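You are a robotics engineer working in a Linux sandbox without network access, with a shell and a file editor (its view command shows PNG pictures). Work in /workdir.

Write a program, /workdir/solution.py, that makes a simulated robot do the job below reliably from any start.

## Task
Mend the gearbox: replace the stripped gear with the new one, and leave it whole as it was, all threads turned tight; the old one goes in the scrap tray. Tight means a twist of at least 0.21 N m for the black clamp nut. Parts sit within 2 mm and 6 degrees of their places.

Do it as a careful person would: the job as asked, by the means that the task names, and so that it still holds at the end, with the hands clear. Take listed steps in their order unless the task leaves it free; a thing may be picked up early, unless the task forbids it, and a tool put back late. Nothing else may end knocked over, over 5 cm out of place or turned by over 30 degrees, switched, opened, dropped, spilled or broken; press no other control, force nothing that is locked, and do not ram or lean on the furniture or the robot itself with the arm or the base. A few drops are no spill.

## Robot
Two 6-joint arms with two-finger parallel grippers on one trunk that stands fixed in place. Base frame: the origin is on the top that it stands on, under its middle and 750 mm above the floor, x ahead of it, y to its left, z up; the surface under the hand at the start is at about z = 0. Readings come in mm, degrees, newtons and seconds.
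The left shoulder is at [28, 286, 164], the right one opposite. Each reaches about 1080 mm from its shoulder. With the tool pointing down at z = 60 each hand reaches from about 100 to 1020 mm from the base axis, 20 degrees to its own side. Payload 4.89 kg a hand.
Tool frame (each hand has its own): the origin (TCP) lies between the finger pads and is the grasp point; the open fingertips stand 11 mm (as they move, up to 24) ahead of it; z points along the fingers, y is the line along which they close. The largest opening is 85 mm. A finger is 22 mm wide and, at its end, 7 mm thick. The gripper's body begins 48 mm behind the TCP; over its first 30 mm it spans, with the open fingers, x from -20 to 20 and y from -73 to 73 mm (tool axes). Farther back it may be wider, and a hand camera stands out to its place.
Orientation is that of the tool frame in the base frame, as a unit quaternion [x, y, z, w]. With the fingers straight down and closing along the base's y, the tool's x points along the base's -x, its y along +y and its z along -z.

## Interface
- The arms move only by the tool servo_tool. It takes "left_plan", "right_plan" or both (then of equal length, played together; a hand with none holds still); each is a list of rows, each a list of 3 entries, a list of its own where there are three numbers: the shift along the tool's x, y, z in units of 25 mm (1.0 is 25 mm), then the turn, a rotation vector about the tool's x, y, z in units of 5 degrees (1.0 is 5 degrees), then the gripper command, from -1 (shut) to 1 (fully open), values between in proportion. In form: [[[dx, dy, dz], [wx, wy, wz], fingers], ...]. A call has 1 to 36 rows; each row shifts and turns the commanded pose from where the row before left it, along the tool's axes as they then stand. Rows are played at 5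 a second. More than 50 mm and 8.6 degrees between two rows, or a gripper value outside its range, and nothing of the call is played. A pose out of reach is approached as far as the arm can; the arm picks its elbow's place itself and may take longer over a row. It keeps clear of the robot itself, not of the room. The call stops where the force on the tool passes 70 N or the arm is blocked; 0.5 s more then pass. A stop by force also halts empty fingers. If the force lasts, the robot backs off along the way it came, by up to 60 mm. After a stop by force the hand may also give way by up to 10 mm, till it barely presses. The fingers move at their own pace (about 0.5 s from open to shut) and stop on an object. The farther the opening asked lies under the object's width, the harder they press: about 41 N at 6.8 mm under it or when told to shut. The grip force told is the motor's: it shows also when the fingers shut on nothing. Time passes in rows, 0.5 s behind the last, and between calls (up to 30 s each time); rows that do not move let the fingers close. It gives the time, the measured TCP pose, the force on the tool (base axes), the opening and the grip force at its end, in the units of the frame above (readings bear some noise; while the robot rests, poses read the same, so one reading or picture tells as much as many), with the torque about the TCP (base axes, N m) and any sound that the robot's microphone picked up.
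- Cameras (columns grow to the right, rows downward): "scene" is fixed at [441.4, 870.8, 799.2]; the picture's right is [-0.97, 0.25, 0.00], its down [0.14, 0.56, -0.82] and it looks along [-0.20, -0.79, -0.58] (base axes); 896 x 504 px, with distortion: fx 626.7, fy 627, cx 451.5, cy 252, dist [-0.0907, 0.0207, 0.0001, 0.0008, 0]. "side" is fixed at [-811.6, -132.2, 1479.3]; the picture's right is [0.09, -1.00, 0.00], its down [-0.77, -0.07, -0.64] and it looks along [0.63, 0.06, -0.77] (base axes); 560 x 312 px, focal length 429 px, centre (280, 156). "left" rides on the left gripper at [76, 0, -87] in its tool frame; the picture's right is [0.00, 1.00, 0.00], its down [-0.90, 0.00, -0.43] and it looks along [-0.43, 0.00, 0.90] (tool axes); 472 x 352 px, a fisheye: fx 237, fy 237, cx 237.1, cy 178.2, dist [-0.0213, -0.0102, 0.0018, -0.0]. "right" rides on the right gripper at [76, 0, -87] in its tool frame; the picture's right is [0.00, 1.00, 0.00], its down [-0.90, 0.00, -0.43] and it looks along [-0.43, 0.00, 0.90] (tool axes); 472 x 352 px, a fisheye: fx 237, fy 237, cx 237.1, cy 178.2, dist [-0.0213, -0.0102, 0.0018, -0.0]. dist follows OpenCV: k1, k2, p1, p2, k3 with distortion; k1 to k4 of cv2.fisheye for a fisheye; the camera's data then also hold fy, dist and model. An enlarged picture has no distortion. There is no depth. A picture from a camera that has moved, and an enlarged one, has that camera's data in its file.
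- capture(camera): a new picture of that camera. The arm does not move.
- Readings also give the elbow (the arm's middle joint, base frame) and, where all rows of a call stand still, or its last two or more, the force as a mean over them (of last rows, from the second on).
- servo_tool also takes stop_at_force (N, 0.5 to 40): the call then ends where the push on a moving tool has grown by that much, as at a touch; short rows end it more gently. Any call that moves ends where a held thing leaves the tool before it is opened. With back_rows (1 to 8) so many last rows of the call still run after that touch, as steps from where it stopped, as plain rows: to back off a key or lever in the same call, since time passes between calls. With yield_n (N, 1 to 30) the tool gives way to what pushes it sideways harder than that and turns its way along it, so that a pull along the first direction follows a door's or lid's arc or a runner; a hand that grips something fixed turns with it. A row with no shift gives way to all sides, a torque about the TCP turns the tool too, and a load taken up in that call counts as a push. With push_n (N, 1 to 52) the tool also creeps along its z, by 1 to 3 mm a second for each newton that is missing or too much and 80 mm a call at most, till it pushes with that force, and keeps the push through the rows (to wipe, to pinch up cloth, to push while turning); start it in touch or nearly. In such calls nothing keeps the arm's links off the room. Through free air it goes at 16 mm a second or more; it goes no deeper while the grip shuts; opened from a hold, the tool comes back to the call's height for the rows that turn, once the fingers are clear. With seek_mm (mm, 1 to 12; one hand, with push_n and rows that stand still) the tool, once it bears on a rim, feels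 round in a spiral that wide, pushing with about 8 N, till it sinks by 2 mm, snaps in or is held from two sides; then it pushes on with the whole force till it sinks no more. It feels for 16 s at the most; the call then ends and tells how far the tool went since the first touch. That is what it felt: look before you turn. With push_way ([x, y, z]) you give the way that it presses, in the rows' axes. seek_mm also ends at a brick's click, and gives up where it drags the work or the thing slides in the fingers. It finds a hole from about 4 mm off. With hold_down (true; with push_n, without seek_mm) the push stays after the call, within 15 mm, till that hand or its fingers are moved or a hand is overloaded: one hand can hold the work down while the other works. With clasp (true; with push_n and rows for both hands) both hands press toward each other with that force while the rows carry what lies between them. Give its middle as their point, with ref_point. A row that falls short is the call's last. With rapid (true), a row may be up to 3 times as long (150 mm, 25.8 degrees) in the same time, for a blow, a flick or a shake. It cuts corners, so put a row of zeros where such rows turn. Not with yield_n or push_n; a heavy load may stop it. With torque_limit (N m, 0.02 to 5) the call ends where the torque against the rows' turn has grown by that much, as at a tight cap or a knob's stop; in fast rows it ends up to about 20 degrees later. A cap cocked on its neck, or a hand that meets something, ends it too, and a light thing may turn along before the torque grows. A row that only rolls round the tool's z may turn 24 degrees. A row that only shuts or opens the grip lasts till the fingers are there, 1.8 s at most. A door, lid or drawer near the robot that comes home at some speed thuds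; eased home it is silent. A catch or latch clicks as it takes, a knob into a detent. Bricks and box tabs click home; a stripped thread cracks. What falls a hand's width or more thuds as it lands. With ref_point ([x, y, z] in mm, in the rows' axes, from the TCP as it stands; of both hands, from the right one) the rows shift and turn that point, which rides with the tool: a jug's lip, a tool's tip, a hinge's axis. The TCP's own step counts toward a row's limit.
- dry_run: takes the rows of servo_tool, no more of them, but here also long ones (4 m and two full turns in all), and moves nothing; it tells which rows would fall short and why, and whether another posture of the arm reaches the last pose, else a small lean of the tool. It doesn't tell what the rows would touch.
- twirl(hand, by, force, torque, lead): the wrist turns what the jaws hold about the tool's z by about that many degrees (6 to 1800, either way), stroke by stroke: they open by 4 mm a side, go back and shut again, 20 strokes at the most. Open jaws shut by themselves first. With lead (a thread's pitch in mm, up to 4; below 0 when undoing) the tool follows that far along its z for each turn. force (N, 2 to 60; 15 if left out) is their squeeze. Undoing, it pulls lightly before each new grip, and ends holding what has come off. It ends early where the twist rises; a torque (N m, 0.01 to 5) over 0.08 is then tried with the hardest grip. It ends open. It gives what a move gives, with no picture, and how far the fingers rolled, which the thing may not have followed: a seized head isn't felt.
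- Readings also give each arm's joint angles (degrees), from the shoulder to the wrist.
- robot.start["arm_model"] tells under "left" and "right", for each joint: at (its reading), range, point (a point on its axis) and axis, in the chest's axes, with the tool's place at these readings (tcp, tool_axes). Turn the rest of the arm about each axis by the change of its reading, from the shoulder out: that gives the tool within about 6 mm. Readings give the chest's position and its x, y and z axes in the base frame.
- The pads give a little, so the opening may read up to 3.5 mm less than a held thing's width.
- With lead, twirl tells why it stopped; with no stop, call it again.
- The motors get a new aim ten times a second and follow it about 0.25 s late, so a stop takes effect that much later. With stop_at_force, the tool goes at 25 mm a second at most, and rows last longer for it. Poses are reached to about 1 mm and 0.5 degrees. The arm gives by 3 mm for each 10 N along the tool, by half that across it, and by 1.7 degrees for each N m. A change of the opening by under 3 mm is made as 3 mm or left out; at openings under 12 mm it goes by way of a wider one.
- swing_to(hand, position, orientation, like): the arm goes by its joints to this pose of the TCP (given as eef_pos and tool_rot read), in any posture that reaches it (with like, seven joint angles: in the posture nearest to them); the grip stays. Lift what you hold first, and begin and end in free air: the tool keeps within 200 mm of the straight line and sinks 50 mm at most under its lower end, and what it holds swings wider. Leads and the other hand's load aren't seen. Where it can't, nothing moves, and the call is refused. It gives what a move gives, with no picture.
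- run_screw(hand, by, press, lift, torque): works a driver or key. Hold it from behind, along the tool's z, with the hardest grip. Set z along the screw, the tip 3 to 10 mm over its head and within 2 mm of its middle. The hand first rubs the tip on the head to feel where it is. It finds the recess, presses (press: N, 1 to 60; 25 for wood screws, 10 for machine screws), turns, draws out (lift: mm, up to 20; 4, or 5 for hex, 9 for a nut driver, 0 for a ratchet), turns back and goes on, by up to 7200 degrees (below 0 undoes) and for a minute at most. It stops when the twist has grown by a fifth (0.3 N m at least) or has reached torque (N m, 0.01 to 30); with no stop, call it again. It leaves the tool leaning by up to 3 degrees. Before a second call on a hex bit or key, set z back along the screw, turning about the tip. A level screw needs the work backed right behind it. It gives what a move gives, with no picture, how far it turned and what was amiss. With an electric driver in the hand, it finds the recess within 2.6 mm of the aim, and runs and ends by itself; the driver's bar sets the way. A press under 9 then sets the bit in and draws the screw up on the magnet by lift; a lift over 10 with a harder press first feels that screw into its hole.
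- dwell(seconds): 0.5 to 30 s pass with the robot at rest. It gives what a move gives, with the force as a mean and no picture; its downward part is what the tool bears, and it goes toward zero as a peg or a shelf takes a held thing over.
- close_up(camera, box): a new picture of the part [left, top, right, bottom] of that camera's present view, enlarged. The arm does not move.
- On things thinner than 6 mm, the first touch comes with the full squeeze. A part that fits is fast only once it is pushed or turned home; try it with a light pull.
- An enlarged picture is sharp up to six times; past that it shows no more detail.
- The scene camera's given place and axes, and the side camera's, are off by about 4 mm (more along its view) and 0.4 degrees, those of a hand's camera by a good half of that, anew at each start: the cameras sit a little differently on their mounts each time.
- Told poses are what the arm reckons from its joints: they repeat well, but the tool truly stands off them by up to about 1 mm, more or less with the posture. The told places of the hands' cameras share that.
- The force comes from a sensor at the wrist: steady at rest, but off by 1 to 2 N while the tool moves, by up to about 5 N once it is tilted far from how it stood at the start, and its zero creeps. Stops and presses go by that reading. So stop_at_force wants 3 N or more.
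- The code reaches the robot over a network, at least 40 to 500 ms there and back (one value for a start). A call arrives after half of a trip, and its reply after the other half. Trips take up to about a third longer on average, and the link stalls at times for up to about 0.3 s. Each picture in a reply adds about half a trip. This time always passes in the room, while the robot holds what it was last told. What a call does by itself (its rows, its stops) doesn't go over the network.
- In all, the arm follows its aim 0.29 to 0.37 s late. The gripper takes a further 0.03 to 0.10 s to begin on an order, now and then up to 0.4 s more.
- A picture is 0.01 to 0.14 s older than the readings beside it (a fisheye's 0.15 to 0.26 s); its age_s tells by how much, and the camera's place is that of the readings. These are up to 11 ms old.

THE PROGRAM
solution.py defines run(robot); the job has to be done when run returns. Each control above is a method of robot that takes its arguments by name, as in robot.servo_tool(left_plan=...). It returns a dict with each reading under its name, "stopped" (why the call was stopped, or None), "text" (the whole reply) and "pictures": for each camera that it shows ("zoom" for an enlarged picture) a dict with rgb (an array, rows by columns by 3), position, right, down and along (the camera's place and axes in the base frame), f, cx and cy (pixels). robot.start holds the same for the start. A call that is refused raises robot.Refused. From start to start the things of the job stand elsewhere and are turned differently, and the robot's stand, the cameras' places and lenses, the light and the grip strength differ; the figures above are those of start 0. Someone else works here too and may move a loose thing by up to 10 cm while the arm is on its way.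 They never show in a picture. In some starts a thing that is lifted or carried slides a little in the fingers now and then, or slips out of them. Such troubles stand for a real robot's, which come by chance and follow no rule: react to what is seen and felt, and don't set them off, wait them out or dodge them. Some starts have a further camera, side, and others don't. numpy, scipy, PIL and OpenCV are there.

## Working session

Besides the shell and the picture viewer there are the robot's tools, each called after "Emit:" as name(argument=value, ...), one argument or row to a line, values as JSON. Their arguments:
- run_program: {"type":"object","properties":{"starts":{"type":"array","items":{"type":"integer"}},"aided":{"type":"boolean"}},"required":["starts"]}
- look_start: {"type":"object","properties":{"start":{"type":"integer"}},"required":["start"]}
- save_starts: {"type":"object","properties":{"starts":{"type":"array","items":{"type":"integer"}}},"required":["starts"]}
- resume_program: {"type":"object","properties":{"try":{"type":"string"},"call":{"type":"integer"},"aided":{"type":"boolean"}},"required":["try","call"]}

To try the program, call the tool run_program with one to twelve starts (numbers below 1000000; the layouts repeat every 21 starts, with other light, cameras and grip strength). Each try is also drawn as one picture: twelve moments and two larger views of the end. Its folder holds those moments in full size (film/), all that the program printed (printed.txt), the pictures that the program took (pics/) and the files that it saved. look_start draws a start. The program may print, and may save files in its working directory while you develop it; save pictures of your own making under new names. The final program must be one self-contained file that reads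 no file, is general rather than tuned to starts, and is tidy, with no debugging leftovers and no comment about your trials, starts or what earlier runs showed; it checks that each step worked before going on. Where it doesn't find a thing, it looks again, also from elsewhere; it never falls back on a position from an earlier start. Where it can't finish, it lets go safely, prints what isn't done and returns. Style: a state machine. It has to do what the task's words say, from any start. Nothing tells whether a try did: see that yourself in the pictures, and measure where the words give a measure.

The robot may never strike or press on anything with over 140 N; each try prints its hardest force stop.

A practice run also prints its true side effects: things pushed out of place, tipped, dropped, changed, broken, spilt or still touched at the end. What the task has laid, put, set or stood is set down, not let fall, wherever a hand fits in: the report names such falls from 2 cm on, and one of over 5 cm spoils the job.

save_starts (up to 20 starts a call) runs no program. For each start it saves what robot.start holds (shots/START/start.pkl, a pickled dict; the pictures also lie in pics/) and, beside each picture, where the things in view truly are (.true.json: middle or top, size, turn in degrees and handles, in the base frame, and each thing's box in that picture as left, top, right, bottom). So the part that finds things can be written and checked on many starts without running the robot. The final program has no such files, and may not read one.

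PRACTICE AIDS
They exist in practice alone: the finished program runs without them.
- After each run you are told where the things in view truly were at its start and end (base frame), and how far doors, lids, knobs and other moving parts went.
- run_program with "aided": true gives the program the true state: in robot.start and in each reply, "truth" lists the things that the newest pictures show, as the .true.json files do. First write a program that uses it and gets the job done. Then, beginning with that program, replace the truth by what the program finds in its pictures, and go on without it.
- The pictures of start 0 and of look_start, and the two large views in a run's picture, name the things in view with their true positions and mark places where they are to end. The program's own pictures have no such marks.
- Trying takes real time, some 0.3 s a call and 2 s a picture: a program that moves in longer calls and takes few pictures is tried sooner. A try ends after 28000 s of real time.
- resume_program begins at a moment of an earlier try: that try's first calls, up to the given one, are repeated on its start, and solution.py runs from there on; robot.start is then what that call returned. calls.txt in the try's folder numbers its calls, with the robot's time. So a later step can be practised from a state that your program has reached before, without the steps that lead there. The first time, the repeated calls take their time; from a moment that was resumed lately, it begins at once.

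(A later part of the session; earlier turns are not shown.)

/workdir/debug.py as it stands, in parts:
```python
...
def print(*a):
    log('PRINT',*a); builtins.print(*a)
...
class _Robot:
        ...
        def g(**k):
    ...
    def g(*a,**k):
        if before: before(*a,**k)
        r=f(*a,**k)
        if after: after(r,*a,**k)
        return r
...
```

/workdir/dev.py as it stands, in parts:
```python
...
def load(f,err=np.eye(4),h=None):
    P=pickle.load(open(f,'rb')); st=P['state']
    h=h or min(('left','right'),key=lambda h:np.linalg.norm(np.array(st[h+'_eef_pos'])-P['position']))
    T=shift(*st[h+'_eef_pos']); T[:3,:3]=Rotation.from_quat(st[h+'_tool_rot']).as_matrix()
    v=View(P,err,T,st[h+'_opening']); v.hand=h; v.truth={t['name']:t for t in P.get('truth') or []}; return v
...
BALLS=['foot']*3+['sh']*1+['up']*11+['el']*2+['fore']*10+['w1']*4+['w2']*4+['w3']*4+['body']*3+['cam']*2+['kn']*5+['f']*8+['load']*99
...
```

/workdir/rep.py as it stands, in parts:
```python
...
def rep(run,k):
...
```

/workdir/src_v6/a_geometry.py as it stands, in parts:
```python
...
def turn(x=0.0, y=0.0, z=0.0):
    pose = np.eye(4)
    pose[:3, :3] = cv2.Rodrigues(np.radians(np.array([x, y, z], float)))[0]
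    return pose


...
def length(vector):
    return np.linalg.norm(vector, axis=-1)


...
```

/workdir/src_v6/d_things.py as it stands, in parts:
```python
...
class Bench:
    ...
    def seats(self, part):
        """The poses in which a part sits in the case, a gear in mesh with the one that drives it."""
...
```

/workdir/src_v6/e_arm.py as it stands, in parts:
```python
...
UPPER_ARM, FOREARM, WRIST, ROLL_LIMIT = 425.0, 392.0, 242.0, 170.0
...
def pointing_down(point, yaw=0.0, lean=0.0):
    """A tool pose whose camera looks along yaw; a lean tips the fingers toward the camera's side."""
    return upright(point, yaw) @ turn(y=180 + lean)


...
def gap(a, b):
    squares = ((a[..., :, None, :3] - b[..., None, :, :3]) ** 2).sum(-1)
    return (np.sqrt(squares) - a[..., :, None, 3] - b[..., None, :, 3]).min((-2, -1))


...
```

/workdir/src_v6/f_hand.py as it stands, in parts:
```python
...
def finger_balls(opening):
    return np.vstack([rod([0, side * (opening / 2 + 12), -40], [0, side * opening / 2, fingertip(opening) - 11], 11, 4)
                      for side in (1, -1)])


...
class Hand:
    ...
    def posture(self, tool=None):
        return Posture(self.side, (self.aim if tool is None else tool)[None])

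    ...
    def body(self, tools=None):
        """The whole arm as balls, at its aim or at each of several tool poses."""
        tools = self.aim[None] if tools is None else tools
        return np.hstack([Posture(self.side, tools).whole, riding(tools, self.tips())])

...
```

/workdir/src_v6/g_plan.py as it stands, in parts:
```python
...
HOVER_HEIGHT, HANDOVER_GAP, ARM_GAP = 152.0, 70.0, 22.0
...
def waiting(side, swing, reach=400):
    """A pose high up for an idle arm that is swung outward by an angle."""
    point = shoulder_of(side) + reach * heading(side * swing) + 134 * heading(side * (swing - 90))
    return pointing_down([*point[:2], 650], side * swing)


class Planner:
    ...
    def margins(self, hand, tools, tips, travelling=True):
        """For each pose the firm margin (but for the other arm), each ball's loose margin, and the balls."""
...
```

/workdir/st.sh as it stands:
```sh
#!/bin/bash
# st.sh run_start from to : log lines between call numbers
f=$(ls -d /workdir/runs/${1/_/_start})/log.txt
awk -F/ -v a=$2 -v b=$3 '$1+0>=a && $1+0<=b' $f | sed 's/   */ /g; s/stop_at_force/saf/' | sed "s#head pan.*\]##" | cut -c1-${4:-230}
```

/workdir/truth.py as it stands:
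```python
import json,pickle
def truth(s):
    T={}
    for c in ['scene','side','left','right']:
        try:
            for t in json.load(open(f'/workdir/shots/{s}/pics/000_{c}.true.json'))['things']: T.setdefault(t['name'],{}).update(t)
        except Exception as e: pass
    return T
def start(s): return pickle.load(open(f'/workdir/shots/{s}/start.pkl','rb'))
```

Emit:
run_program(
  starts=[462,463,464,465,466,467,468,469,470,472,473,474],
  aided=true,
)

```text
start 462: the program ran to its end; ended at 705 s after 372 calls; force stops 0; side effects: none; picture: runs/034_start462/film.png
truly, at the start (base frame, mm): gearbox case middle [142.0, -8.0, 45.0], turned -72.0 degrees; brass pinion middle [125.0, 45.0, 59.0], turned -72.0 degrees; new gear middle [237.0, 250.0, 14.0], turned -83.0 degrees; orange output gear middle [152.0, -38.0, 82.0], turned -72.0 degrees; clear gearbox cover middle [142.0, -8.0, 84.0], turned -72.0 degrees; black clamp nut middle [137.0, 7.0, 93.0], turned -72.0 degrees; stripped gear middle [137.0, 7.0, 64.0], turned -72.0 degrees; gears scrap top [212.0, -373.0, 4.0], turned -73.0 degrees; gearbox leaflet middle [468.0, -89.0, 133.0], turned -99.0 degrees; spares tray middle [241.0, 251.0, 21.0], turned -83.0 degrees
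truly, at the end (base frame, mm): gearbox case middle [140.0, -10.0, 45.0], turned -71.0 degrees; brass pinion middle [122.0, 43.0, 59.0], turned -71.0 degrees; new gear middle [135.0, 6.0, 64.0], turned -71.0 degrees; orange output gear middle [151.0, -40.0, 82.0], turned -70.0 degrees; clear gearbox cover middle [140.0, -9.0, 84.0], turned -69.0 degrees; black clamp nut middle [135.0, 5.0, 93.0], turned -72.0 degrees; stripped gear middle [215.0, -360.0, 14.0], turned -14.0 degrees; gears scrap top [212.0, -373.0, 4.0], turned -73.0 degrees
The gearbox is mended; its nut was turned to 0.36 N m.

start 463: the program ran to its end; ended at 636 s after 336 calls; force stops 0; side effects: none; picture: runs/034_start463/film.png
truly, at the start (base frame, mm): gearbox case middle [199.0, 56.0, 45.0], turned -116.0 degrees; brass pinion middle [224.0, 106.0, 59.0], turned -116.0 degrees; new gear middle [206.0, 311.0, 14.0], turned -89.0 degrees; orange output gear middle [185.0, 27.0, 82.0], turned -116.0 degrees; clear gearbox cover middle [199.0, 56.0, 84.0], turned -116.0 degrees; black clamp nut middle [206.0, 70.0, 93.0], turned -116.0 degrees; stripped gear middle [206.0, 70.0, 64.0], turned -116.0 degrees; gears scrap top [230.0, -295.0, 4.0], turned -64.0 degrees; gearbox leaflet middle [435.0, 66.0, 133.0], turned -91.0 degrees; scrap tray middle [230.0, -295.0, 26.0], turned -64.0 degrees; blue t-shirt middle [311.0, 572.0, 28.0], its own corners (two of the hem, then the upper outer ends) [[252.0, 520.0, 2.0], [290.0, 608.0, 1.0], [369.0, 508.0, 1.0], [327.0, 525.0, 37.0]], the middle of its top edge [335.0, 535.0, 29.0], 22% lying open
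truly, at the end (base frame, mm): gearbox case middle [198.0, 55.0, 45.0], turned -116.0 degrees; brass pinion middle [223.0, 105.0, 59.0], turned -116.0 degrees; new gear middle [205.0, 69.0, 64.0], turned -116.0 degrees; orange output gear middle [184.0, 26.0, 82.0], turned -116.0 degrees; clear gearbox cover middle [199.0, 54.0, 84.0], turned -116.0 degrees; black clamp nut middle [205.0, 69.0, 93.0], turned -149.0 degrees; stripped gear middle [226.0, -298.0, 14.0], turned -64.0 degrees; gears scrap top [230.0, -295.0, 4.0], turned -64.0 degrees
take: the cover is not where it was expected
The gearbox is mended; its nut was turned to 0.32 N m.

start 464: the program ran to its end; ended at 578 s after 315 calls; force stops 0; side effects: none; picture: runs/034_start464/film.png
truly, at the start (base frame, mm): gearbox case middle [208.0, 21.0, 45.0], turned -73.0 degrees; brass pinion middle [192.0, 75.0, 59.0], turned -73.0 degrees; new gear middle [207.0, 235.0, 14.0], turned -108.0 degrees; orange output gear middle [218.0, -9.0, 82.0], turned -73.0 degrees; clear gearbox cover middle [208.0, 21.0, 84.0], turned -73.0 degrees; black clamp nut middle [203.0, 36.0, 93.0], turned -73.0 degrees; stripped gear middle [203.0, 36.0, 64.0], turned -73.0 degrees; gears scrap top [203.0, -343.0, 4.0], turned -94.0 degrees; gearbox leaflet middle [470.0, 9.0, 133.0], turned -85.0 degrees; scrap tray middle [203.0, -343.0, 26.0], turned -94.0 degrees; blue t-shirt middle [311.0, 522.0, 28.0], its own corners (two of the hem, then the upper outer ends) [[252.0, 470.0, 2.0], [290.0, 558.0, 1.0], [369.0, 458.0, 1.0], [327.0, 475.0, 37.0]], the middle of its top edge [335.0, 485.0, 29.0], 22% lying open
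truly, at the end (base frame, mm): gearbox case middle [207.0, 20.0, 45.0], turned -72.0 degrees; brass pinion middle [190.0, 74.0, 59.0], turned -72.0 degrees; new gear middle [202.0, 36.0, 64.0], turned -162.0 degrees; orange output gear middle [217.0, -10.0, 82.0], turned -72.0 degrees; clear gearbox cover middle [207.0, 21.0, 84.0], turned -73.0 degrees; black clamp nut middle [203.0, 36.0, 93.0], turned -161.0 degrees; stripped gear middle [212.0, -328.0, 14.0], turned -152.0 degrees; gears scrap top [203.0, -343.0, 4.0], turned -94.0 degrees
The gearbox is mended; its nut was turned to 0.32 N m.

start 465: the program ran to its end; ended at 727 s after 397 calls; force stops 0; side effects: none; picture: runs/034_start465/film.png
truly, at the start (base frame, mm): gearbox case middle [153.0, -75.0, 45.0], turned -86.0 degrees; brass pinion middle [149.0, -19.0, 59.0], turned -86.0 degrees; new gear middle [205.0, 223.0, 14.0], turned -124.0 degrees; orange output gear middle [156.0, -107.0, 82.0], turned -86.0 degrees; clear gearbox cover middle [153.0, -75.0, 84.0], turned -86.0 degrees; black clamp nut middle [152.0, -59.0, 93.0], turned -86.0 degrees; stripped gear middle [152.0, -59.0, 64.0], turned -86.0 degrees; gears scrap top [198.0, -375.0, 4.0], turned -96.0 degrees; gearbox leaflet middle [468.0, -100.0, 133.0], turned -77.0 degrees; green plug middle [376.0, -646.0, 11.0], turned -180.0 degrees; green plug middle [332.0, -646.0, 11.0], turned 180.0 degrees; red plug middle [294.0, -648.0, 10.0], turned -180.0 degrees; green lead middle [354.0, -748.0, 7.0]; red plug middle [250.0, -648.0, 10.0], turned -180.0 degrees
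truly, at the end (base frame, mm): gearbox case middle [152.0, -72.0, 45.0], turned -85.0 degrees; brass pinion middle [147.0, -17.0, 59.0], turned -85.0 degrees; new gear middle [150.0, -56.0, 64.0], turned -85.0 degrees; orange output gear middle [154.0, -104.0, 82.0], turned -85.0 degrees; clear gearbox cover middle [151.0, -72.0, 84.0], turned -85.0 degrees; black clamp nut middle [150.0, -56.0, 93.0], turned 89.0 degrees; stripped gear middle [200.0, -356.0, 14.0], turned -97.0 degrees; gears scrap top [198.0, -375.0, 4.0], turned -96.0 degrees
take: the cover is not where it was expected
The gearbox is mended; its nut was turned to 0.38 N m.

start 466: the program ran to its end; ended at 930 s after 439 calls; force stops 0; side effects: none; picture: runs/034_start466/film.png
truly, at the start (base frame, mm): gearbox case middle [178.0, 22.0, 45.0], turned -39.0 degrees; brass pinion middle [135.0, 57.0, 59.0], turned -39.0 degrees; new gear middle [294.0, 294.0, 14.0], turned -85.0 degrees; orange output gear middle [203.0, 2.0, 82.0], turned -39.0 degrees; clear gearbox cover middle [178.0, 22.0, 84.0], turned -39.0 degrees; black clamp nut middle [166.0, 32.0, 93.0], turned -39.0 degrees; stripped gear middle [166.0, 32.0, 64.0], turned -39.0 degrees; gears scrap top [242.0, -329.0, 4.0], turned -65.0 degrees; gearbox leaflet middle [463.0, -37.0, 133.0], turned -89.0 degrees; scrap tray middle [242.0, -329.0, 26.0], turned -65.0 degrees
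truly, at the end (base frame, mm): gearbox case middle [177.0, 21.0, 45.0], turned -39.0 degrees; brass pinion middle [134.0, 56.0, 59.0], turned -39.0 degrees; new gear middle [165.0, 31.0, 64.0], turned -129.0 degrees; orange output gear middle [202.0, 0.0, 82.0], turned -69.0 degrees; clear gearbox cover middle [178.0, 20.0, 84.0], turned -39.0 degrees; black clamp nut middle [165.0, 31.0, 93.0], turned -60.0 degrees; stripped gear middle [240.0, -329.0, 14.0], turned -65.0 degrees; gears scrap top [242.0, -329.0, 4.0], turned -65.0 degrees
lift: the stripped gear slipped out of the fingers
lift: the output gear slipped out of the fingers
The gearbox is mended; its nut was turned to 0.42 N m.

start 467: the program ran to its end; ended at 600 s after 315 calls; force stops 0; side effects: none; picture: runs/034_start467/film.png
truly, at the start (base frame, mm): gearbox case middle [193.0, -38.0, 45.0], turned -108.0 degrees; brass pinion middle [210.0, 15.0, 59.0], turned -108.0 degrees; new gear middle [217.0, 178.0, 14.0], turned -89.0 degrees; orange output gear middle [183.0, -69.0, 82.0], turned -108.0 degrees; clear gearbox cover middle [193.0, -38.0, 84.0], turned -108.0 degrees; black clamp nut middle [198.0, -23.0, 93.0], turned -108.0 degrees; stripped gear middle [198.0, -23.0, 64.0], turned -108.0 degrees; gears scrap top [212.0, -426.0, 4.0], turned -77.0 degrees; gearbox leaflet middle [445.0, -160.0, 133.0], turned -91.0 degrees; green plug middle [376.0, -647.0, 11.0], turned -180.0 degrees
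truly, at the end (base frame, mm): gearbox case middle [192.0, -39.0, 45.0], turned -108.0 degrees; brass pinion middle [209.0, 14.0, 59.0], turned -108.0 degrees; new gear middle [197.0, -23.0, 64.0], turned -108.0 degrees; orange output gear middle [183.0, -69.0, 82.0], turned -108.0 degrees; clear gearbox cover middle [192.0, -39.0, 84.0], turned -108.0 degrees; black clamp nut middle [197.0, -24.0, 93.0], turned -108.0 degrees; stripped gear middle [213.0, -414.0, 14.0], turned 164.0 degrees; gears scrap top [212.0, -426.0, 4.0], turned -77.0 degrees
The gearbox is mended; its nut was turned to 0.34 N m.

start 468: the program ran to its end; ended at 751 s after 381 calls; force stops 0; side effects: none; picture: runs/034_start468/film.png
truly, at the start (base frame, mm): gearbox case middle [153.0, 11.0, 45.0], turned -59.0 degrees; brass pinion middle [124.0, 59.0, 59.0], turned -59.0 degrees; new gear middle [241.0, 251.0, 14.0], turned -94.0 degrees; orange output gear middle [170.0, -16.0, 82.0], turned -59.0 degrees; clear gearbox cover middle [153.0, 11.0, 84.0], turned -59.0 degrees; black clamp nut middle [145.0, 25.0, 93.0], turned -59.0 degrees; stripped gear middle [145.0, 25.0, 64.0], turned -59.0 degrees; gears scrap top [216.0, -292.0, 4.0], turned -70.0 degrees; gearbox leaflet middle [452.0, -87.0, 133.0], turned -88.0 degrees
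truly, at the end (base frame, mm): gearbox case middle [150.0, 10.0, 45.0], turned -57.0 degrees; brass pinion middle [120.0, 57.0, 59.0], turned -57.0 degrees; new gear middle [141.0, 23.0, 64.0], turned 123.0 degrees; orange output gear middle [167.0, -17.0, 82.0], turned 33.0 degrees; clear gearbox cover middle [150.0, 10.0, 84.0], turned -57.0 degrees; black clamp nut middle [141.0, 23.0, 93.0], turned -122.0 degrees; stripped gear middle [213.0, -294.0, 14.0], turned -11.0 degrees; gears scrap top [216.0, -292.0, 4.0], turned -70.0 degrees
The gearbox is mended; its nut was turned to 0.37 N m.

start 469: the program ran to its end; ended at 620 s after 350 calls; force stops 0; side effects: none; picture: runs/034_start469/film.png
truly, at the start (base frame, mm): gearbox case middle [188.0, -148.0, 45.0], turned -47.0 degrees; brass pinion middle [149.0, -107.0, 59.0], turned -47.0 degrees; new gear middle [216.0, 191.0, 14.0], turned -106.0 degrees; orange output gear middle [210.0, -171.0, 82.0], turned -47.0 degrees; clear gearbox cover middle [188.0, -148.0, 84.0], turned -47.0 degrees; black clamp nut middle [177.0, -136.0, 93.0], turned -47.0 degrees; stripped gear middle [177.0, -136.0, 64.0], turned -47.0 degrees; gears scrap top [211.0, -351.0, 4.0], turned -78.0 degrees; gearbox leaflet middle [470.0, -79.0, 133.0], turned -104.0 degrees; green plug middle [376.0, -596.0, 11.0], turned -180.0 degrees; green plug middle [332.0, -596.0, 11.0], turned 180.0 degrees; green lead middle [354.0, -698.0, 7.0]; red plug middle [294.0, -598.0, 10.0], turned -180.0 degrees; spares tray middle [220.0, 190.0, 21.0], turned -106.0 degrees; red plug middle [250.0, -598.0, 10.0], turned -180.0 degrees; red lead middle [272.0, -699.0, 7.0]
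truly, at the end (base frame, mm): gearbox case middle [187.0, -147.0, 45.0], turned -47.0 degrees; brass pinion middle [149.0, -106.0, 59.0], turned -46.0 degrees; new gear middle [176.0, -136.0, 64.0], turned -49.0 degrees; orange output gear middle [209.0, -170.0, 82.0], turned -45.0 degrees; clear gearbox cover middle [188.0, -147.0, 84.0], turned -47.0 degrees; black clamp nut middle [176.0, -135.0, 93.0], turned -56.0 degrees; stripped gear middle [216.0, -331.0, 14.0], turned -20.0 degrees; gears scrap top [211.0, -351.0, 4.0], turned -78.0 degrees
The gearbox is mended; its nut was turned to 0.34 N m.

start 470: the program ran to its end; ended at 650 s after 344 calls; force stops 0; side effects: none; picture: runs/034_start470/film.png
truly, at the start (base frame, mm): gearbox case middle [207.0, -180.0, 45.0], turned -90.0 degrees; brass pinion middle [207.0, -124.0, 59.0], turned -90.0 degrees; new gear middle [209.0, 219.0, 14.0], turned -102.0 degrees; orange output gear middle [207.0, -212.0, 82.0], turned -90.0 degrees; clear gearbox cover middle [207.0, -180.0, 84.0], turned -90.0 degrees; black clamp nut middle [207.0, -164.0, 93.0], turned -90.0 degrees; stripped gear middle [207.0, -164.0, 64.0], turned -90.0 degrees; gears scrap top [246.0, -381.0, 4.0], turned -60.0 degrees; gearbox leaflet middle [472.0, -130.0, 133.0], turned -93.0 degrees; green plug middle [376.0, -646.0, 11.0], turned -180.0 degrees; green plug middle [332.0, -646.0, 11.0], turned 180.0 degrees; green lead middle [354.0, -748.0, 7.0]; red plug middle [294.0, -648.0, 10.0], turned -180.0 degrees; red plug middle [250.0, -648.0, 10.0], turned -180.0 degrees; red lead middle [272.0, -749.0, 7.0]; blue plug middle [212.0, -648.0, 9.0], turned -180.0 degrees
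truly, at the end (base frame, mm): gearbox case middle [205.0, -179.0, 45.0], turned -91.0 degrees; brass pinion middle [205.0, -123.0, 59.0], turned -91.0 degrees; new gear middle [205.0, -163.0, 64.0], turned 179.0 degrees; orange output gear middle [204.0, -211.0, 82.0], turned -1.0 degrees; clear gearbox cover middle [204.0, -179.0, 84.0], turned -90.0 degrees; black clamp nut middle [205.0, -163.0, 93.0], turned -5.0 degrees; stripped gear middle [245.0, -385.0, 14.0], turned -120.0 degrees; gears scrap top [246.0, -381.0, 4.0], turned -60.0 degrees
The gearbox is mended; its nut was turned to 0.35 N m.

start 472: the program ran to its end; ended at 864 s after 414 calls; force stops 0; side effects: none; picture: runs/034_start472/film.png
truly, at the start (base frame, mm): gearbox case middle [208.0, -298.0, 45.0], turned -54.0 degrees; brass pinion middle [174.0, -253.0, 59.0], turned -54.0 degrees; new gear middle [233.0, -20.0, 14.0], turned -93.0 degrees; orange output gear middle [227.0, -324.0, 82.0], turned -54.0 degrees; clear gearbox cover middle [208.0, -298.0, 84.0], turned -54.0 degrees; black clamp nut middle [198.0, -285.0, 93.0], turned -54.0 degrees; stripped gear middle [198.0, -285.0, 64.0], turned -54.0 degrees; gears scrap top [198.0, -607.0, 4.0], turned -110.0 degrees; gearbox leaflet middle [482.0, -312.0, 133.0], turned -72.0 degrees; spares tray middle [237.0, -21.0, 21.0], turned -93.0 degrees; scrap tray middle [198.0, -607.0, 26.0], turned -110.0 degrees
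truly, at the end (base frame, mm): gearbox case middle [206.0, -296.0, 45.0], turned -54.0 degrees; brass pinion middle [173.0, -250.0, 59.0], turned -54.0 degrees; new gear middle [196.0, -282.0, 64.0], turned -54.0 degrees; orange output gear middle [225.0, -321.0, 82.0], turned 36.0 degrees; clear gearbox cover middle [206.0, -296.0, 84.0], turned -53.0 degrees; black clamp nut middle [196.0, -283.0, 93.0], turned 88.0 degrees; stripped gear middle [201.0, -640.0, 14.0], turned -109.0 degrees; gears scrap top [198.0, -607.0, 4.0], turned -110.0 degrees
The gearbox is mended; its nut was turned to 0.35 N m.

start 473: the program ran to its end; ended at 858 s after 502 calls; force stops 0; side effects: none; picture: runs/034_start473/film.png
truly, at the start (base frame, mm): gearbox case middle [119.0, -156.0, 45.0], turned -19.0 degrees; brass pinion middle [66.0, -138.0, 59.0], turned -19.0 degrees; new gear middle [201.0, 186.0, 14.0], turned -99.0 degrees; orange output gear middle [149.0, -167.0, 82.0], turned -19.0 degrees; clear gearbox cover middle [119.0, -156.0, 84.0], turned -19.0 degrees; black clamp nut middle [104.0, -151.0, 93.0], turned -19.0 degrees; stripped gear middle [104.0, -151.0, 64.0], turned -19.0 degrees; gears scrap top [198.0, -381.0, 4.0], turned -94.0 degrees; gearbox leaflet middle [427.0, -112.0, 133.0], turned -86.0 degrees; green plug middle [376.0, -596.0, 11.0], turned -180.0 degrees; green plug middle [332.0, -596.0, 11.0], turned 180.0 degrees; red plug middle [294.0, -598.0, 10.0], turned -180.0 degrees; red plug middle [250.0, -598.0, 10.0], turned -180.0 degrees; green lead middle [354.0, -698.0, 7.0]; blue plug middle [212.0, -598.0, 9.0], turned -180.0 degrees; red lead middle [272.0, -699.0, 7.0]
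truly, at the end (base frame, mm): gearbox case middle [119.0, -155.0, 45.0], turned -21.0 degrees; brass pinion middle [67.0, -135.0, 59.0], turned -21.0 degrees; new gear middle [104.0, -149.0, 64.0], turned -111.0 degrees; orange output gear middle [149.0, -166.0, 82.0], turned 140.0 degrees; clear gearbox cover middle [120.0, -155.0, 84.0], turned -20.0 degrees; black clamp nut middle [104.0, -149.0, 93.0], turned -90.0 degrees; stripped gear middle [198.0, -386.0, 14.0], turned -94.0 degrees; gears scrap top [198.0, -381.0, 4.0], turned -94.0 degrees
set_down: the right arm cannot make way
lift: the output gear slipped out of the fingers
The gearbox is mended; its nut was turned to 0.32 N m.

start 474: the program ran to its end; ended at 1484 s after 888 calls; force stops 0; side effects: none; picture: runs/034_start474/film.png
truly, at the start (base frame, mm): gearbox case middle [214.0, 451.0, 45.0], turned 97.0 degrees; brass pinion middle [221.0, 395.0, 59.0], turned 97.0 degrees; new gear middle [93.0, 162.0, 14.0], turned 84.0 degrees; orange output gear middle [210.0, 482.0, 82.0], turned 97.0 degrees; clear gearbox cover middle [214.0, 451.0, 84.0], turned 97.0 degrees; black clamp nut middle [216.0, 435.0, 93.0], turned 97.0 degrees; stripped gear middle [216.0, 435.0, 64.0], turned 97.0 degrees; gears scrap top [88.0, 740.0, 4.0], turned 112.0 degrees
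truly, at the end (base frame, mm): gearbox case middle [221.0, 457.0, 45.0], turned 106.0 degrees; brass pinion middle [237.0, 404.0, 59.0], turned 106.0 degrees; new gear middle [226.0, 442.0, 64.0], turned 106.0 degrees; orange output gear middle [212.0, 488.0, 82.0], turned 106.0 degrees; clear gearbox cover middle [221.0, 458.0, 84.0], turned 106.0 degrees; black clamp nut middle [-22.0, 236.0, 13.0], turned -159.0 degrees; stripped gear middle [104.0, 724.0, 14.0], turned -68.0 degrees; gears scrap top [88.0, 740.0, 4.0], turned 112.0 degrees
aim: the left arm cannot make way
aim: the left arm cannot make way
aim: the left arm cannot make way
aim: the left arm cannot make way
run_down: the right hand has no room to turn
approach: the clamp nut is not where it was expected
unscrew: the clamp nut slipped out of the fingers
run_down: the right hand has no room to turn
approach: the clamp nut is not where it was expected
set_down: the left arm found no free way
set_down: the left arm found no free way
set_down: the clamp nut did not come to stand where it should
set_down: the clamp nut did not come to stand where it should
set_down: the clamp nut did not come to stand where it should
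set_down: the clamp nut did not come to stand where it should
release: the clamp nut is not where it was expected
approach: the right arm found no free way
Not done: the clamp nut is not in its place; the clamp nut has not been tightened.
```

```bash
cd /workdir; grep -n -E "PRINT|STATE catch" runs/034_start474/log.txt | head -12 | cut -c1-120; n=$(grep -m1 "no room to turn" runs/034_start474/log.txt | cut -d/ -f1); ./st.sh 034_474 $((n-16)) $((n+12)) 170 | grep -v "loc v"
```

```text
452:260/442 PRINT aim: the left arm cannot make way
455:260/442 PRINT aim: the left arm cannot make way
459:261/442 PRINT aim: the left arm cannot make way
463:262/442 PRINT aim: the left arm cannot make way
694:363/612 STATE catch_thread clamp nut case right cpu118
698:365/614 PRINT run_down: the right hand has no room to turn
716:372/620 PRINT approach: the clamp nut is not where it was expected
745:402/729 PRINT unscrew: the clamp nut slipped out of the fingers
834:463/889 STATE catch_thread clamp nut case right cpu282
838:465/891 PRINT run_down: the right hand has no room to turn
856:472/898 PRINT approach: the clamp nut is not where it was expected
1117:713/1210 PRINT set_down: the left arm found no free way
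349/588 sight clamp nut None (271.7 -60.4 0.0) y58.0 t0.0 err (-0.3 -0.4 0.0) y0 truetilt 0
349/588 STATE take clamp nut case right cpu115
349/588 plan right lean 0 w 30 (271.7 -60.4 38.5) y-152.0 t180.0 taker None
350/592 r 5 (273.1 -61.0 59.4) q13 F (-0.1 0.7 0.5) T0.01 op 41.6 0.1
351/592 sight clamp nut None (271.6 -60.6 0.0) y58.0 t0.0 err (-0.4 -0.6 0.0) y0 truetilt 0
352/593 r 3 (272.1 -60.9 57.5) q13 F (-0.3 0.3 0.7) T0.02 op 41.6 0.1
352/593 settle (0.50 -0.26 0.02) (0.11 0.03 -0.12)
353/595 r 5 {'saf': 6} (272.0 -60.7 38.6) q13 F (0.3 0.4 0.7) T0.01 op 41.6 0.2
354/596 r 1 (272.0 -60.7 38.7) q13 F (0.1 0.5 1.2) T0.02 op 29.4 31.6
354/596 STATE lift clamp nut case right cpu116
355/598 r 6 (271.7 -61.0 152.0) q13 F (0.0 -0.3 -0.2) T-0.01 op 29.4 31.5
355/598 STATE aim clamp nut case right cpu116
357/604 r 20 (214.7 433.5 150.8) q-87 F (0.1 0.3 -0.4) T0.00 op 29.4 31.7
358/604 sight_load 0.1 hold (0.8 0.6 39.3) (215.3 432.7 111.5) y-172.3 t0.2 err (0.3 -0.3 -0.5) y0 truetilt 1
359/604 sight_case None (213.8 448.5 0.0) y97.7 t0.0 err (-0.2 -0.5 -7.0) y1 truetilt 0
360/607 r 2 (215.0 433.4 150.9) q-87 F (0.0 0.2 -0.4) T0.01 op 29.4 31.9
360/607 STATE seat clamp nut case right cpu118
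361/609 r 6 {'saf': 6} (214.6 433.7 130.1) q-87 F (-0.5 0.4 0.6) T0.01 op 29.4 30.8
362/610 r 3 (215.7 433.7 131.3) q-87 F (0.0 0.3 0.3) T0.00 op 29.4 31.6
362/610 settle (0.23 0.19 -0.04) (-0.23 -0.09 -0.15)
363/612 r 12 {'saf': 5} (215.7 433.5 125.0) q-87 F (-0.3 0.7 1.4) T0.01 op 29.4 32.5 stopped in row 5 (right hand): touch
363/612 sink height 5.7
363/612 STATE catch_thread clamp nut case right cpu118
364/613 r 5 {'saf': 3} (215.6 433.5 125.0) q-87 F (0.1 0.6 0.8) T0.01 op 29.4 31.7 stopped in row 3 (right hand): touch
365/614 r 1 (215.6 433.5 125.0) q-87 F (0.0 0.8 3.7) T0.00 op 29.4 31.3
365/614 STATE run_down clamp nut case right cpu118
365/614 PRINT run_down: the right hand has no room to turn
365/614 STATE recover clamp nut case right cpu118
366/615 r 1 (215.3 433.3 124.1) q-87 F (0.0 1.0 0.6) T0.02 op 41.6 0.0
367/617 r 7 {'saf': 5} (215.3 433.4 152.1) q-87 F (0.0 0.4 0.0) T-0.01 op 41.6 0.0
368/618 r 1 (215.3 433.3 152.0) q-87 F (0.1 0.4 0.0) T-0.01 op 85.1 0.1
368/618 STATE approach clamp nut case right cpu118
368/618 plan right lean 0 w 30 (216.0 432.6 118.5) y-22.3 t180.0 taker None
370/620 r 2 (216.0 432.7 152.1) q-87 F (-0.2 0.7 -0.2) T0.00 op 85.1 0.1
371/620 sight_case None (213.6 448.5 0.0) y97.8 t0.0 err (-0.4 -0.5 -7.0) y1 truetilt 0
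372/620 PRINT approach: the clamp nut is not where it was expected
372/620 STATE recover clamp nut case right cpu120
373/623 r 1 (216.0 432.7 152.1) q-87 F (-0.3 0.8 -0.5) T-0.01 op 85.1 0.0
373/623 STATE withdraw clamp nut case right cpu120
375/632 r 36 (482.1 -392.4 650.4) q0 F (0.2 0.9 1.0) T0.00 op 85.1 0.2
375/632 STATE search clamp nut case right cpu122
377/637 l 16 (261.4 355.0 337.4) q118 F (0.3 -0.6 0.0) T0.03 op 85.1 0.1
```

```bash
cat /tmp/mm?.txt | wc -l; cat /tmp/mm?.txt | grep -v -E "OK.*W[12] " | cut -c1-700
```

```text
66
```

```bash
cd /workdir && cat rep.py; grep -E '^[0-9]+/[0-9]+ +l ' runs/034_start474/log.txt | awk -F/ '$1<366' | tail -4 | cut -c1-90; ./st.sh 034_474 256 285 130 | grep -E "STATE|plan|PRINT|DRY| [lr] [0-9][0-9] "; cat > t39.py <<'E'
from rep import *
run='034_start474'
fs=sorted(glob.glob(f'runs/{run}/v*.pkl'))
k=[i for i,f in enumerate(fs) if (lambda d:d['state']=='aim' and d['part']=='clamp nut')(pickle.load(open(f,'rb')))][0]
print(fs[k+1])
E
python3 t39.py
```

```text
"""rebuild a Mender from a debug run: rep(run, view number) -> m with room, things by truth, hand at that view's tool"""
from dev import *
from truth import start
class Dummy:
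    class Refused(Exception): pass
    def __init__(s): s.start=start(0)
    def dry_run(s,**k): return {'text':'ok'}
N={'pinion':'brass pinion','output gear':'orange output gear','cover':'clear gearbox cover','clamp nut':'black clamp nut'}
def V(run,k): return loadv('runs/%s/v%03d.pkl'%(run.replace('_','_start'),k))
def rep(run,k):
    m=Mender(Dummy()); b=m.bench; T={}
    for i in range(1,7): m.room.add(V(run,i))
    for i in range(1,k+1): T.update(V(run,i).truth)
    P=lambda k,z=0,c='centre':upright([*T[k][c][:2],z],T[k]['yaw'])
    b.move_case(P('gearbox case')); b.scrap.pose=P('gears scrap',0,'top')
    t0={}
    for i in range(1,9): t0.update(V(run,i).truth)
    b.spares.pose=upright([*t0['new gear']['centre'][:2],0],t0['new gear']['yaw'])
    for p in b.parts:
        t=T[N.get(p.name,p.name)]; p.pose=P(N.get(p.name,p.name),t['centre'][2]-p.size[2]/2)@shift(-p.middle); p.place='case' if t['centre'][2]>50 else 'table'
    m.planner.things=b.standing; m.room.update([b.case,b.scrap,b.spares]); m.T=T
    for h in m.hands: h.aim=h.tool=m.planner.rests(h)[0]
    return m
245/418     l 5  (113.9 724.1 151.7) q-61 F (0.0 -2.6 -0.4) T-0.28 op 39.7 0.0
246/419     l 1  (113.9 724.2 151.6) q-61 F (-0.2 -2.5 -0.2) T-0.26 op 85.1 0.1
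249/425     l 16  (465.6 541.3 649.2) q-0 F (0.1 0.2 0.0) T0.01 op 85.1 0.1
283/487     l 7  (380.2 287.8 648.7) q-0 F (0.4 -0.2 0.3) T0.02 op 85.1 0.1
259/440 STATE lift new gear case right cpu80
260/442 STATE aim new gear case right cpu80
260/442 PRINT aim: the left arm cannot make way
260/442 STATE recover new gear case right cpu83
260/442 STATE aim new gear case right cpu83
260/442 PRINT aim: the left arm cannot make way
260/442 STATE recover new gear case right cpu86
260/442 STATE aim new gear case right cpu86
261/442 DRY left hand would fall short: row 4, 5, 6, 14, 15, 16, 17, 18, 19, 20, 21, 22, 25 (row 4: joint 3 at its end (1 is at th
261/442 PRINT aim: the left arm cannot make way
261/442 STATE recover new gear case right cpu89
261/442 STATE aim new gear case right cpu89
262/442 DRY left hand would fall short: row 4 (row 4: the arm would meet the other arm; short by 6.0 mm and 1.0 degrees; no clear 
262/442 PRINT aim: the left arm cannot make way
262/442 STATE recover new gear case right cpu91
262/442 STATE set_down new gear table right cpu91
264/457 r 12 (251.5 -158.4 151.2) q-8 F (0.7 0.5 -0.3) T-0.02 op 26.9 31.8
266/463 r 23 {'saf': 5} (253.5 -157.8 45.9) q-8 F (0.4 0.2 0.3) T0.00 op 26.9 31.7
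267/465 r 11 {'saf': 4} (253.7 -157.5 36.1) q-8 F (0.8 0.2 1.1) T-0.01 op 26.9 31.9 stopped in row 7 (right hand): touch
267/465 STATE release new gear table right cpu92
271/469 STATE approach new gear case right cpu93
271/469 plan right lean 15 w 26.6 (254.3 -159.7 36.6) y-170.4 t165.0 taker None
274/473 STATE take new gear case right cpu95
274/473 plan right lean 15 w 26.6 (254.0 -159.6 36.6) y-170.3 t165.0 taker None
280/483 STATE lift new gear case right cpu96
281/485 STATE aim new gear case right cpu96
285/490 r 13 (239.6 375.5 151.5) q133 F (0.3 0.1 0.1) T0.02 op 26.9 32.0
runs/034_start474/v063.pkl
```

```bash
cd /workdir && cat > t39.py <<'E'
from rep import *
m=rep('034_474',63); L,R=m.hands; pl=m.planner; b=m.bench
b.nut.pose=b.seats(b.nut)[0]; b.nut.place='case'
R.aim=R.tool=pointing_down([215.6,433.5,124],-22.3+180); R.opening=29.4; R.spread=0
print(R.posture().roll)
rolls = np.linspace(3 - ROLL_LIMIT, ROLL_LIMIT - 3, 45)
tools = np.array([R.aim @ turn(z=roll) for roll in rolls - R.posture().roll])
firm, loose, balls = pl.margins(R, tools, finger_balls(40), travelling=False)
print(firm.round()[::2])
for sw in (15,0,35,-20,-35):
  for reach in (400,320):
    L.aim=waiting(1,sw,reach); g=gap(balls,L.body())-ARM_GAP
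    print(sw,reach,g.round().astype(int)[::2])
L.aim=pointing_down([380.2,287.8,648.7],0); print((gap(balls,L.body())-ARM_GAP).round(1)[::2])
A=balls[11];B=L.body()[0]; D=length(A[:,None,:3]-B[None,:,:3])-A[:,None,3]-B[None,:,3]; i,j=np.unravel_index(D.argmin(),D.shape); print(BALLS[i],A[i],BALLS[j],B[j])
E
python3 t39.py
```

```text
[-86.92]
[15. 21. 21. 21. 21. 21. 21. 21. 21. 21. 21. 21. 21. 21. 21. 21. 21. 21. 21. 21. 21. 21. 15.]
15 400 [-89 -89 -89 -89 -89 -89 -89 -89 -89 -89 -89 -89 -89 -89 -89 -89 -89 -89 -89 -89 -89 -89 -89]
15 320 [-52 -52 -52 -52 -52 -52 -52 -52 -52 -52 -52 -52 -52 -52 -52 -52 -52 -52 -52 -52 -52 -52 -52]
0 400 [-52 -52 -52 -52 -52 -52 -52 -52 -52 -52 -52 -52 -52 -52 -52 -52 -52 -52 -52 -52 -52 -52 -52]
0 320 [-16 -16 -16 -16 -16 -16 -16 -16 -16 -16 -16 -16 -16 -16 -16 -16 -16 -16 -16 -16 -16 -16 -16]
35 400 [-133 -133 -133 -133 -133 -133 -133 -133 -133 -133 -133 -133 -133 -133 -133 -133 -133 -133 -133 -133 -133 -133 -133]
35 320 [-101 -101 -101 -101 -101 -101 -101 -101 -101 -101 -101 -101 -101 -101 -101 -101 -101 -101 -101 -101 -101 -101 -101]
-20 400 [ -5  -5  -5  -5  -5  -5  -5  -5  -5  -6  -6  -5  -5  -5  -9 -16 -15  -5  -5  -5  -5  -6  -5]
-20 320 [  7  19  27  27  27  27  18   7  -2  -6  -6   0   9   5  -9 -16 -15  -5  11   5  -3  -6  -5]
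-35 400 [  7  19  27  27  27  27  18   7  -2  -6  -6   0   9   5  -9 -16 -15  -5  11   5  -3  -6  -5]
-35 320 [  7  19  27  27  27  27  18   7  -2  -6  -6   0   9   5  -9 -16 -15  -5  11   5  -3  -6  -5]
[-16.  -16.  -16.  -16.  -16.  -16.  -16.  -16.  -16.  -16.  -16.  -16.  -16.  -16.  -16.  -16.1 -16.  -16.  -16.  -16.  -16.  -16.  -16. ]
w2 [174.46 315.47 366.    46.  ] up [ 47.36 277.38 356.71  81.  ]
```

```bash
cd /workdir && ./st.sh 034_474 377 404 200 | grep -v -E "loc v|settle" | cut -c1-170; ./st.sh 034_474 472 900 150 | grep -E "STATE (take|unscrew|lift|release|search)|plan|PRINT|sort_in|sight_load" | head -40
```

```text
377/637 l 16 (261.4 355.0 337.4) q118 F (0.3 -0.6 0.0) T0.03 op 85.1 0.1
380/641 l 16 (280.1 434.8 344.5) q-30 F (0.3 -1.3 0.0) T-0.03 op 85.1 0.0
383/647 l 27 (295.3 480.7 337.6) q167 F (-0.2 -0.8 -0.1) T-0.03 op 85.1 0.0
384/647 sightings clamp nut v68 | 0.64 (215.4 436.0 87.8) y1.4 t4.5 err (-0.6 2.0 1.8) y-0 truetilt 0 | 0.47 (189.1 489.1 80.2) y14.9 t57.7 err (-16.9 51.5 -11.8) y0 true
386/679 l 5 (306.7 436.5 386.4) q153 F (0.1 -0.6 -0.5) T-0.02 op 85.1 0.1
389/683 l 12 (215.8 345.5 386.1) q92 F (1.3 0.2 -0.5) T0.08 op 85.1 0.1
392/687 l 13 (279.8 437.2 394.0) q-30 F (0.0 -1.4 -0.5) T-0.04 op 85.1 0.2
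393/687 sightings clamp nut v71 | 0.55 (215.3 434.6 87.4) y-2.9 t1.9 err (-0.6 1.2 1.4) y-0 truetilt 0 | 0.12 (224.1 458.5 95.6) y-19.7 t82.5 err (3.0 13.6 -1.7) y0 truet
393/687 sort_in clamp nut askew (215.3 434.6 87.4) y-2.9 t1.9 err (-0.6 1.2 1.4) y-0 truetilt 0
393/687 STATE approach clamp nut table right cpu196
393/687 plan left lean 30 w 30 (218.6 427.4 128.0) y117.3 t148.1 taker None
395/719 l 9 (217.8 430.1 151.2) q-68 F (0.8 -1.5 -0.5) T0.04 op 85.1 0.1
395/719 STATE take clamp nut table left cpu198
395/719 plan left lean 30 w 30 (218.6 427.4 128.0) y117.3 t148.1 taker None
396/721 l 2 (218.1 429.9 146.8) q-68 F (0.7 -1.7 -0.1) T0.03 op 41.9 0.0
397/722 l 3 (217.8 426.9 146.7) q-67 F (0.9 -1.7 -0.3) T0.03 op 41.9 0.0
398/724 l 3 (218.2 427.7 146.7) q-67 F (0.6 -2.2 -0.9) T0.00 op 41.9 0.1
399/725 l 5 {'saf': 6} (218.4 428.0 127.2) q-67 F (1.0 -1.5 -0.2) T0.07 op 41.9 0.2
400/726 l 1 (218.3 427.8 127.3) q-67 F (0.3 -2.3 0.3) T0.06 op 29.4 31.4
400/726 STATE unscrew clamp nut table left cpu198
401/728 l 4 (219.7 423.9 131.6) q16 F (3.4 -16.0 8.2) T-0.12 op 3.2 27.6
402/729 l 5 {'saf': 3} (220.2 422.8 133.3) q17 F (1.0 -5.1 5.1) T0.01 op 0.0 24.5 stopped in row 1 (left hand): touch
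402/729 PRINT unscrew: the clamp nut slipped out of the fingers
402/729 STATE recover clamp nut table left cpu198
403/731 l 6 {'saf': 5} (219.3 423.5 152.0) q16 F (0.7 -2.0 -1.4) T0.01 op 0.0 24.7
404/732 l 1 (219.3 423.5 151.9) q16 F (0.8 -1.8 -1.4) T0.03 op 85.1 0.0
404/732 STATE search clamp nut table left cpu198
472/898 PRINT approach: the clamp nut is not where it was expected
476/917 STATE search clamp nut case right cpu291
494/972 sort_in clamp nut askew (221.6 452.4 87.9) y-1.5 t1.7 err (-0.4 1.0 1.9) y0 truetilt 0
494/972 plan left lean 15 w 30 (224.4 452.7 128.5) y-151.1 t165.8 taker None
496/1005 STATE take clamp nut table left cpu377
496/1005 plan left lean 15 w 30 (224.4 452.7 128.5) y-151.1 t165.8 taker None
500/1011 STATE unscrew clamp nut table left cpu377
692/1208 STATE lift clamp nut table left cpu377
713/1210 PRINT set_down: the left arm found no free way
736/1225 PRINT set_down: the left arm found no free way
742/1250 sight_load 14.2 hold (-3.2 0.7 46.0) (-45.7 136.5 127.5) y31.7 t16.0 err (0.7 1.2 -3.0) y-0 truetilt 17
745/1259 sight_load 0.0 hold (-2.5 0.9 45.9) (-28.2 155.5 126.2) y-58.8 t3.5 err (0.6 0.4 -2.9) y0 truetilt 4
747/1267 PRINT set_down: the clamp nut did not come to stand where it should
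751/1279 sight_load 0.0 hold (-2.8 0.8 45.6) (-15.2 166.2 125.1) y-58.8 t3.5 err (1.6 0.1 -2.9) y-0 truetilt 4
753/1287 PRINT set_down: the clamp nut did not come to stand where it should
757/1302 sight_load 0.1 hold (-2.4 0.4 45.8) (-15.0 167.2 125.4) y-148.4 t3.4 err (-0.3 0.1 -2.6) y0 truetilt 3
759/1310 PRINT set_down: the clamp nut did not come to stand where it should
763/1323 sight_load 0.1 hold (-2.0 0.2 45.9) (-30.2 154.4 126.6) y-148.8 t3.4 err (-0.5 0.4 -2.4) y0 truetilt 3
765/1331 PRINT set_down: the clamp nut did not come to stand where it should
769/1343 sight_load 0.1 hold (-2.2 -0.1 45.9) (13.9 194.8 124.3) y-148.8 t3.3 err (-0.3 -0.3 -2.8) y0 truetilt 3
771/1350 STATE release clamp nut table left cpu428
775/1354 PRINT release: the clamp nut is not where it was expected
776/1356 STATE search clamp nut table left cpu428
848/1454 sort_in clamp nut askew (-22.9 236.6 24.4) y-98.9 t179.0 err (-0.7 0.8 -1.6) y-0 truetilt 180
848/1454 plan right lean 0 w 15 (-23.1 236.4 39.2) y-98.9 t179.0 taker None
881/1454 PRINT approach: the right arm found no free way
888/1484 PRINT Not done: the clamp nut is not in its place; the clamp nut has not been tightened.
```

```bash
cd /workdir && ./st.sh 034_474 690 749 330 | grep -v -E "loc v|settle" | awk '/DRY/{n++; if(n>3) next} {print}' | cut -c1-330; grep -l -E "fell short|falls short|short by" runs/0[23]*/log.txt | while read f; do echo $f $(grep -v DRY $f | grep -c "short by"); done | awk '$2>0'
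```

```text
690/1206 l 1 (228.9 442.6 130.0) q-174 F (-4.8 4.7 -0.8) T-0.02 op 30.1 32.0
691/1206 l 2 (228.7 442.6 130.0) q-169 F (-5.6 4.6 -0.4) T-0.02 op 30.1 30.9 left hand out of reach, approached as far as the arm can: row 1 (row 1: the arm would meet the robot's body; short by 0.0 mm and 14.0 degrees)
692/1208 l 5 {'saf': 3} (229.9 441.3 132.3) q-170 F (0.3 0.2 -0.8) T0.00 op 30.1 31.3
692/1208 STATE lift clamp nut table left cpu377
693/1210 l 6 {'saf': 5} (232.1 441.3 157.3) q-169 F (0.5 0.1 -1.0) T0.01 op 30.1 31.8
693/1210 STATE set_down clamp nut table left cpu377
694/1210 DRY left hand would fall short: row 13 (row 13: the arm would meet the robot's body; short by 22.0 mm and 0.0 degrees; no clear posture reaches the last pose from here; it does with the tool turned by [14
695/1210 DRY left hand would fall short: row 7, 8, 13, 14 (row 7: the arm would meet the robot's body; short by 29.0 mm and 2.0 degrees; no clear posture reaches the last pose from here; it does with the tool turn
696/1210 DRY left hand would fall short: row 7, 8, 9, 15 (row 7: the arm would meet the robot's body; short by 31.0 mm and 1.0 degrees; no clear posture reaches the last pose from here; it does with the tool turne
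713/1210 PRINT set_down: the left arm found no free way
713/1210 STATE recover clamp nut table left cpu384
713/1210 STATE set_down clamp nut table left cpu384
715/1225 r 3 (403.1 -373.7 649.7) q-0 F (1.1 0.1 0.7) T0.00 op 85.1 0.1
736/1225 PRINT set_down: the left arm found no free way
736/1225 STATE recover clamp nut table left cpu393
736/1225 STATE set_down clamp nut table left cpu393
738/1237 r 4 (459.0 -286.2 649.4) q-0 F (0.3 0.0 0.9) T0.01 op 85.1 0.1
740/1247 l 36 (4.5 170.9 282.9) q103 F (-0.1 0.1 -0.2) T-0.01 op 30.1 31.3 the left upper arm leant on something, up to 5 N
741/1250 l 7 (-38.3 144.0 172.4) q131 F (0.2 -0.2 0.4) T-0.03 op 30.1 31.9
742/1250 sight_load 14.2 hold (-3.2 0.7 46.0) (-45.7 136.5 127.5) y31.7 t16.0 err (0.7 1.2 -3.0) y-0 truetilt 17
742/1250 STATE set_down clamp nut table left cpu400
744/1259 l 13 (-27.0 155.7 172.1) q46 F (-0.1 -0.3 -0.7) T0.02 op 30.1 31.6
745/1259 sight_load 0.0 hold (-2.5 0.9 45.9) (-28.2 155.5 126.2) y-58.8 t3.5 err (0.6 0.4 -2.9) y0 truetilt 4
746/1264 l 21 {'saf': 5} (-33.4 154.9 76.0) q48 F (0.0 0.1 0.0) T0.02 op 30.1 32.0
747/1267 l 11 {'saf': 4} (-34.6 154.8 57.0) q48 F (0.2 0.0 0.0) T0.02 op 29.4 32.2
747/1267 PRINT set_down: the clamp nut did not come to stand where it should
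747/1267 STATE recover clamp nut table left cpu405
748/1273 l 25 {'saf': 5} (-28.5 153.1 171.7) q46 F (0.6 -0.1 -0.7) T-0.01 op 29.4 31.8
748/1273 STATE set_down clamp nut table left cpu405
runs/022_start74/log.txt 1
runs/034_start474/log.txt 132
```

```bash
cd /workdir && grep -v DRY runs/022_start74/log.txt | grep -A2 "short by" | cut -c1-260; grep -h -o -E "the (left|right) [a-z ]+ (leant|touched|met)[a-z ,]*[0-9]* N" runs/0[23]*/log.txt | sort | uniq -c; grep -c "leant" runs/0[23]*/log.txt | grep -v ":0"; cat runs/03*/log.txt | grep -E '^[0-9]+/[0-9]+ +[lr] ' | sed -E 's/.* op [0-9.]+ -?[0-9.]+ ?//; s/-?[0-9.]+/N/g; s/left|right/H/g' | cut -c1-150 | sort | uniq -c | sort -rn | head -24
```

```text
43/76     l 5  (104.1 -147.6 151.8) q-161 F (0.6 -0.2 -0.2) T-0.01 op 85.1 0.1 left hand out of reach, approached as far as the arm can: row 5 (row 5: the arm would meet the other arm; short by 0.0 mm and 6.0 degrees)
44/76     l 1  (104.1 -147.7 151.9) q-161 F (0.7 -0.2 0.0) T-0.01 op 85.1 0.0
45/76       loc v13 n693 share 0.27 (115.3 -151.6 -12.4) y-19.1 t0.0 d (-4.1 1.3 -0.4) 0.1
      1 the left upper arm leant on something, up to 5 N
      1 the left upper arm leant on something, up to 6 N
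      1 the left wrist leant on something, up to 20 N
      1 the left wrist leant on something, up to 79 N
      1 the right forearm leant on something, up to 7 N
      1 the right upper arm leant on something, up to 23 N
runs/022_start75/log.txt:1
runs/024_start101/log.txt:1
runs/025_start106/log.txt:2
runs/034_start472/log.txt:1
runs/034_start474/log.txt:1
  13200 
   1038 stopped in row N (H hand): touch
    113 H hand out of reach, approached as far as the arm can: row N (row N: the arm would meet the robot's body; short by N mm and N degrees)
     44 stopped in row N (H hand): the torque grew by the amount asked; the commanded pose is now the measured one
     19 H hand out of reach, approached as far as the arm can: row N (row N: joint N at its end (N is at the shoulder); short by N mm and N degrees)
      8 stopped in row N (H hand): the held thing H the tool; the commanded pose is now the measured one
      8 heard: thud
      2 heard: thud stopped in row N (H hand): the held thing H the tool; the commanded pose is now the measured one
      1 the H upper arm leant on something, up to N N
      1 the H tool went since the first touch: [N, N, N] stopped in row N (H hand): it sank and bears again, or is held from two sides; the commanded pose is 
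      1 the H forearm leant on something, up to N N
```

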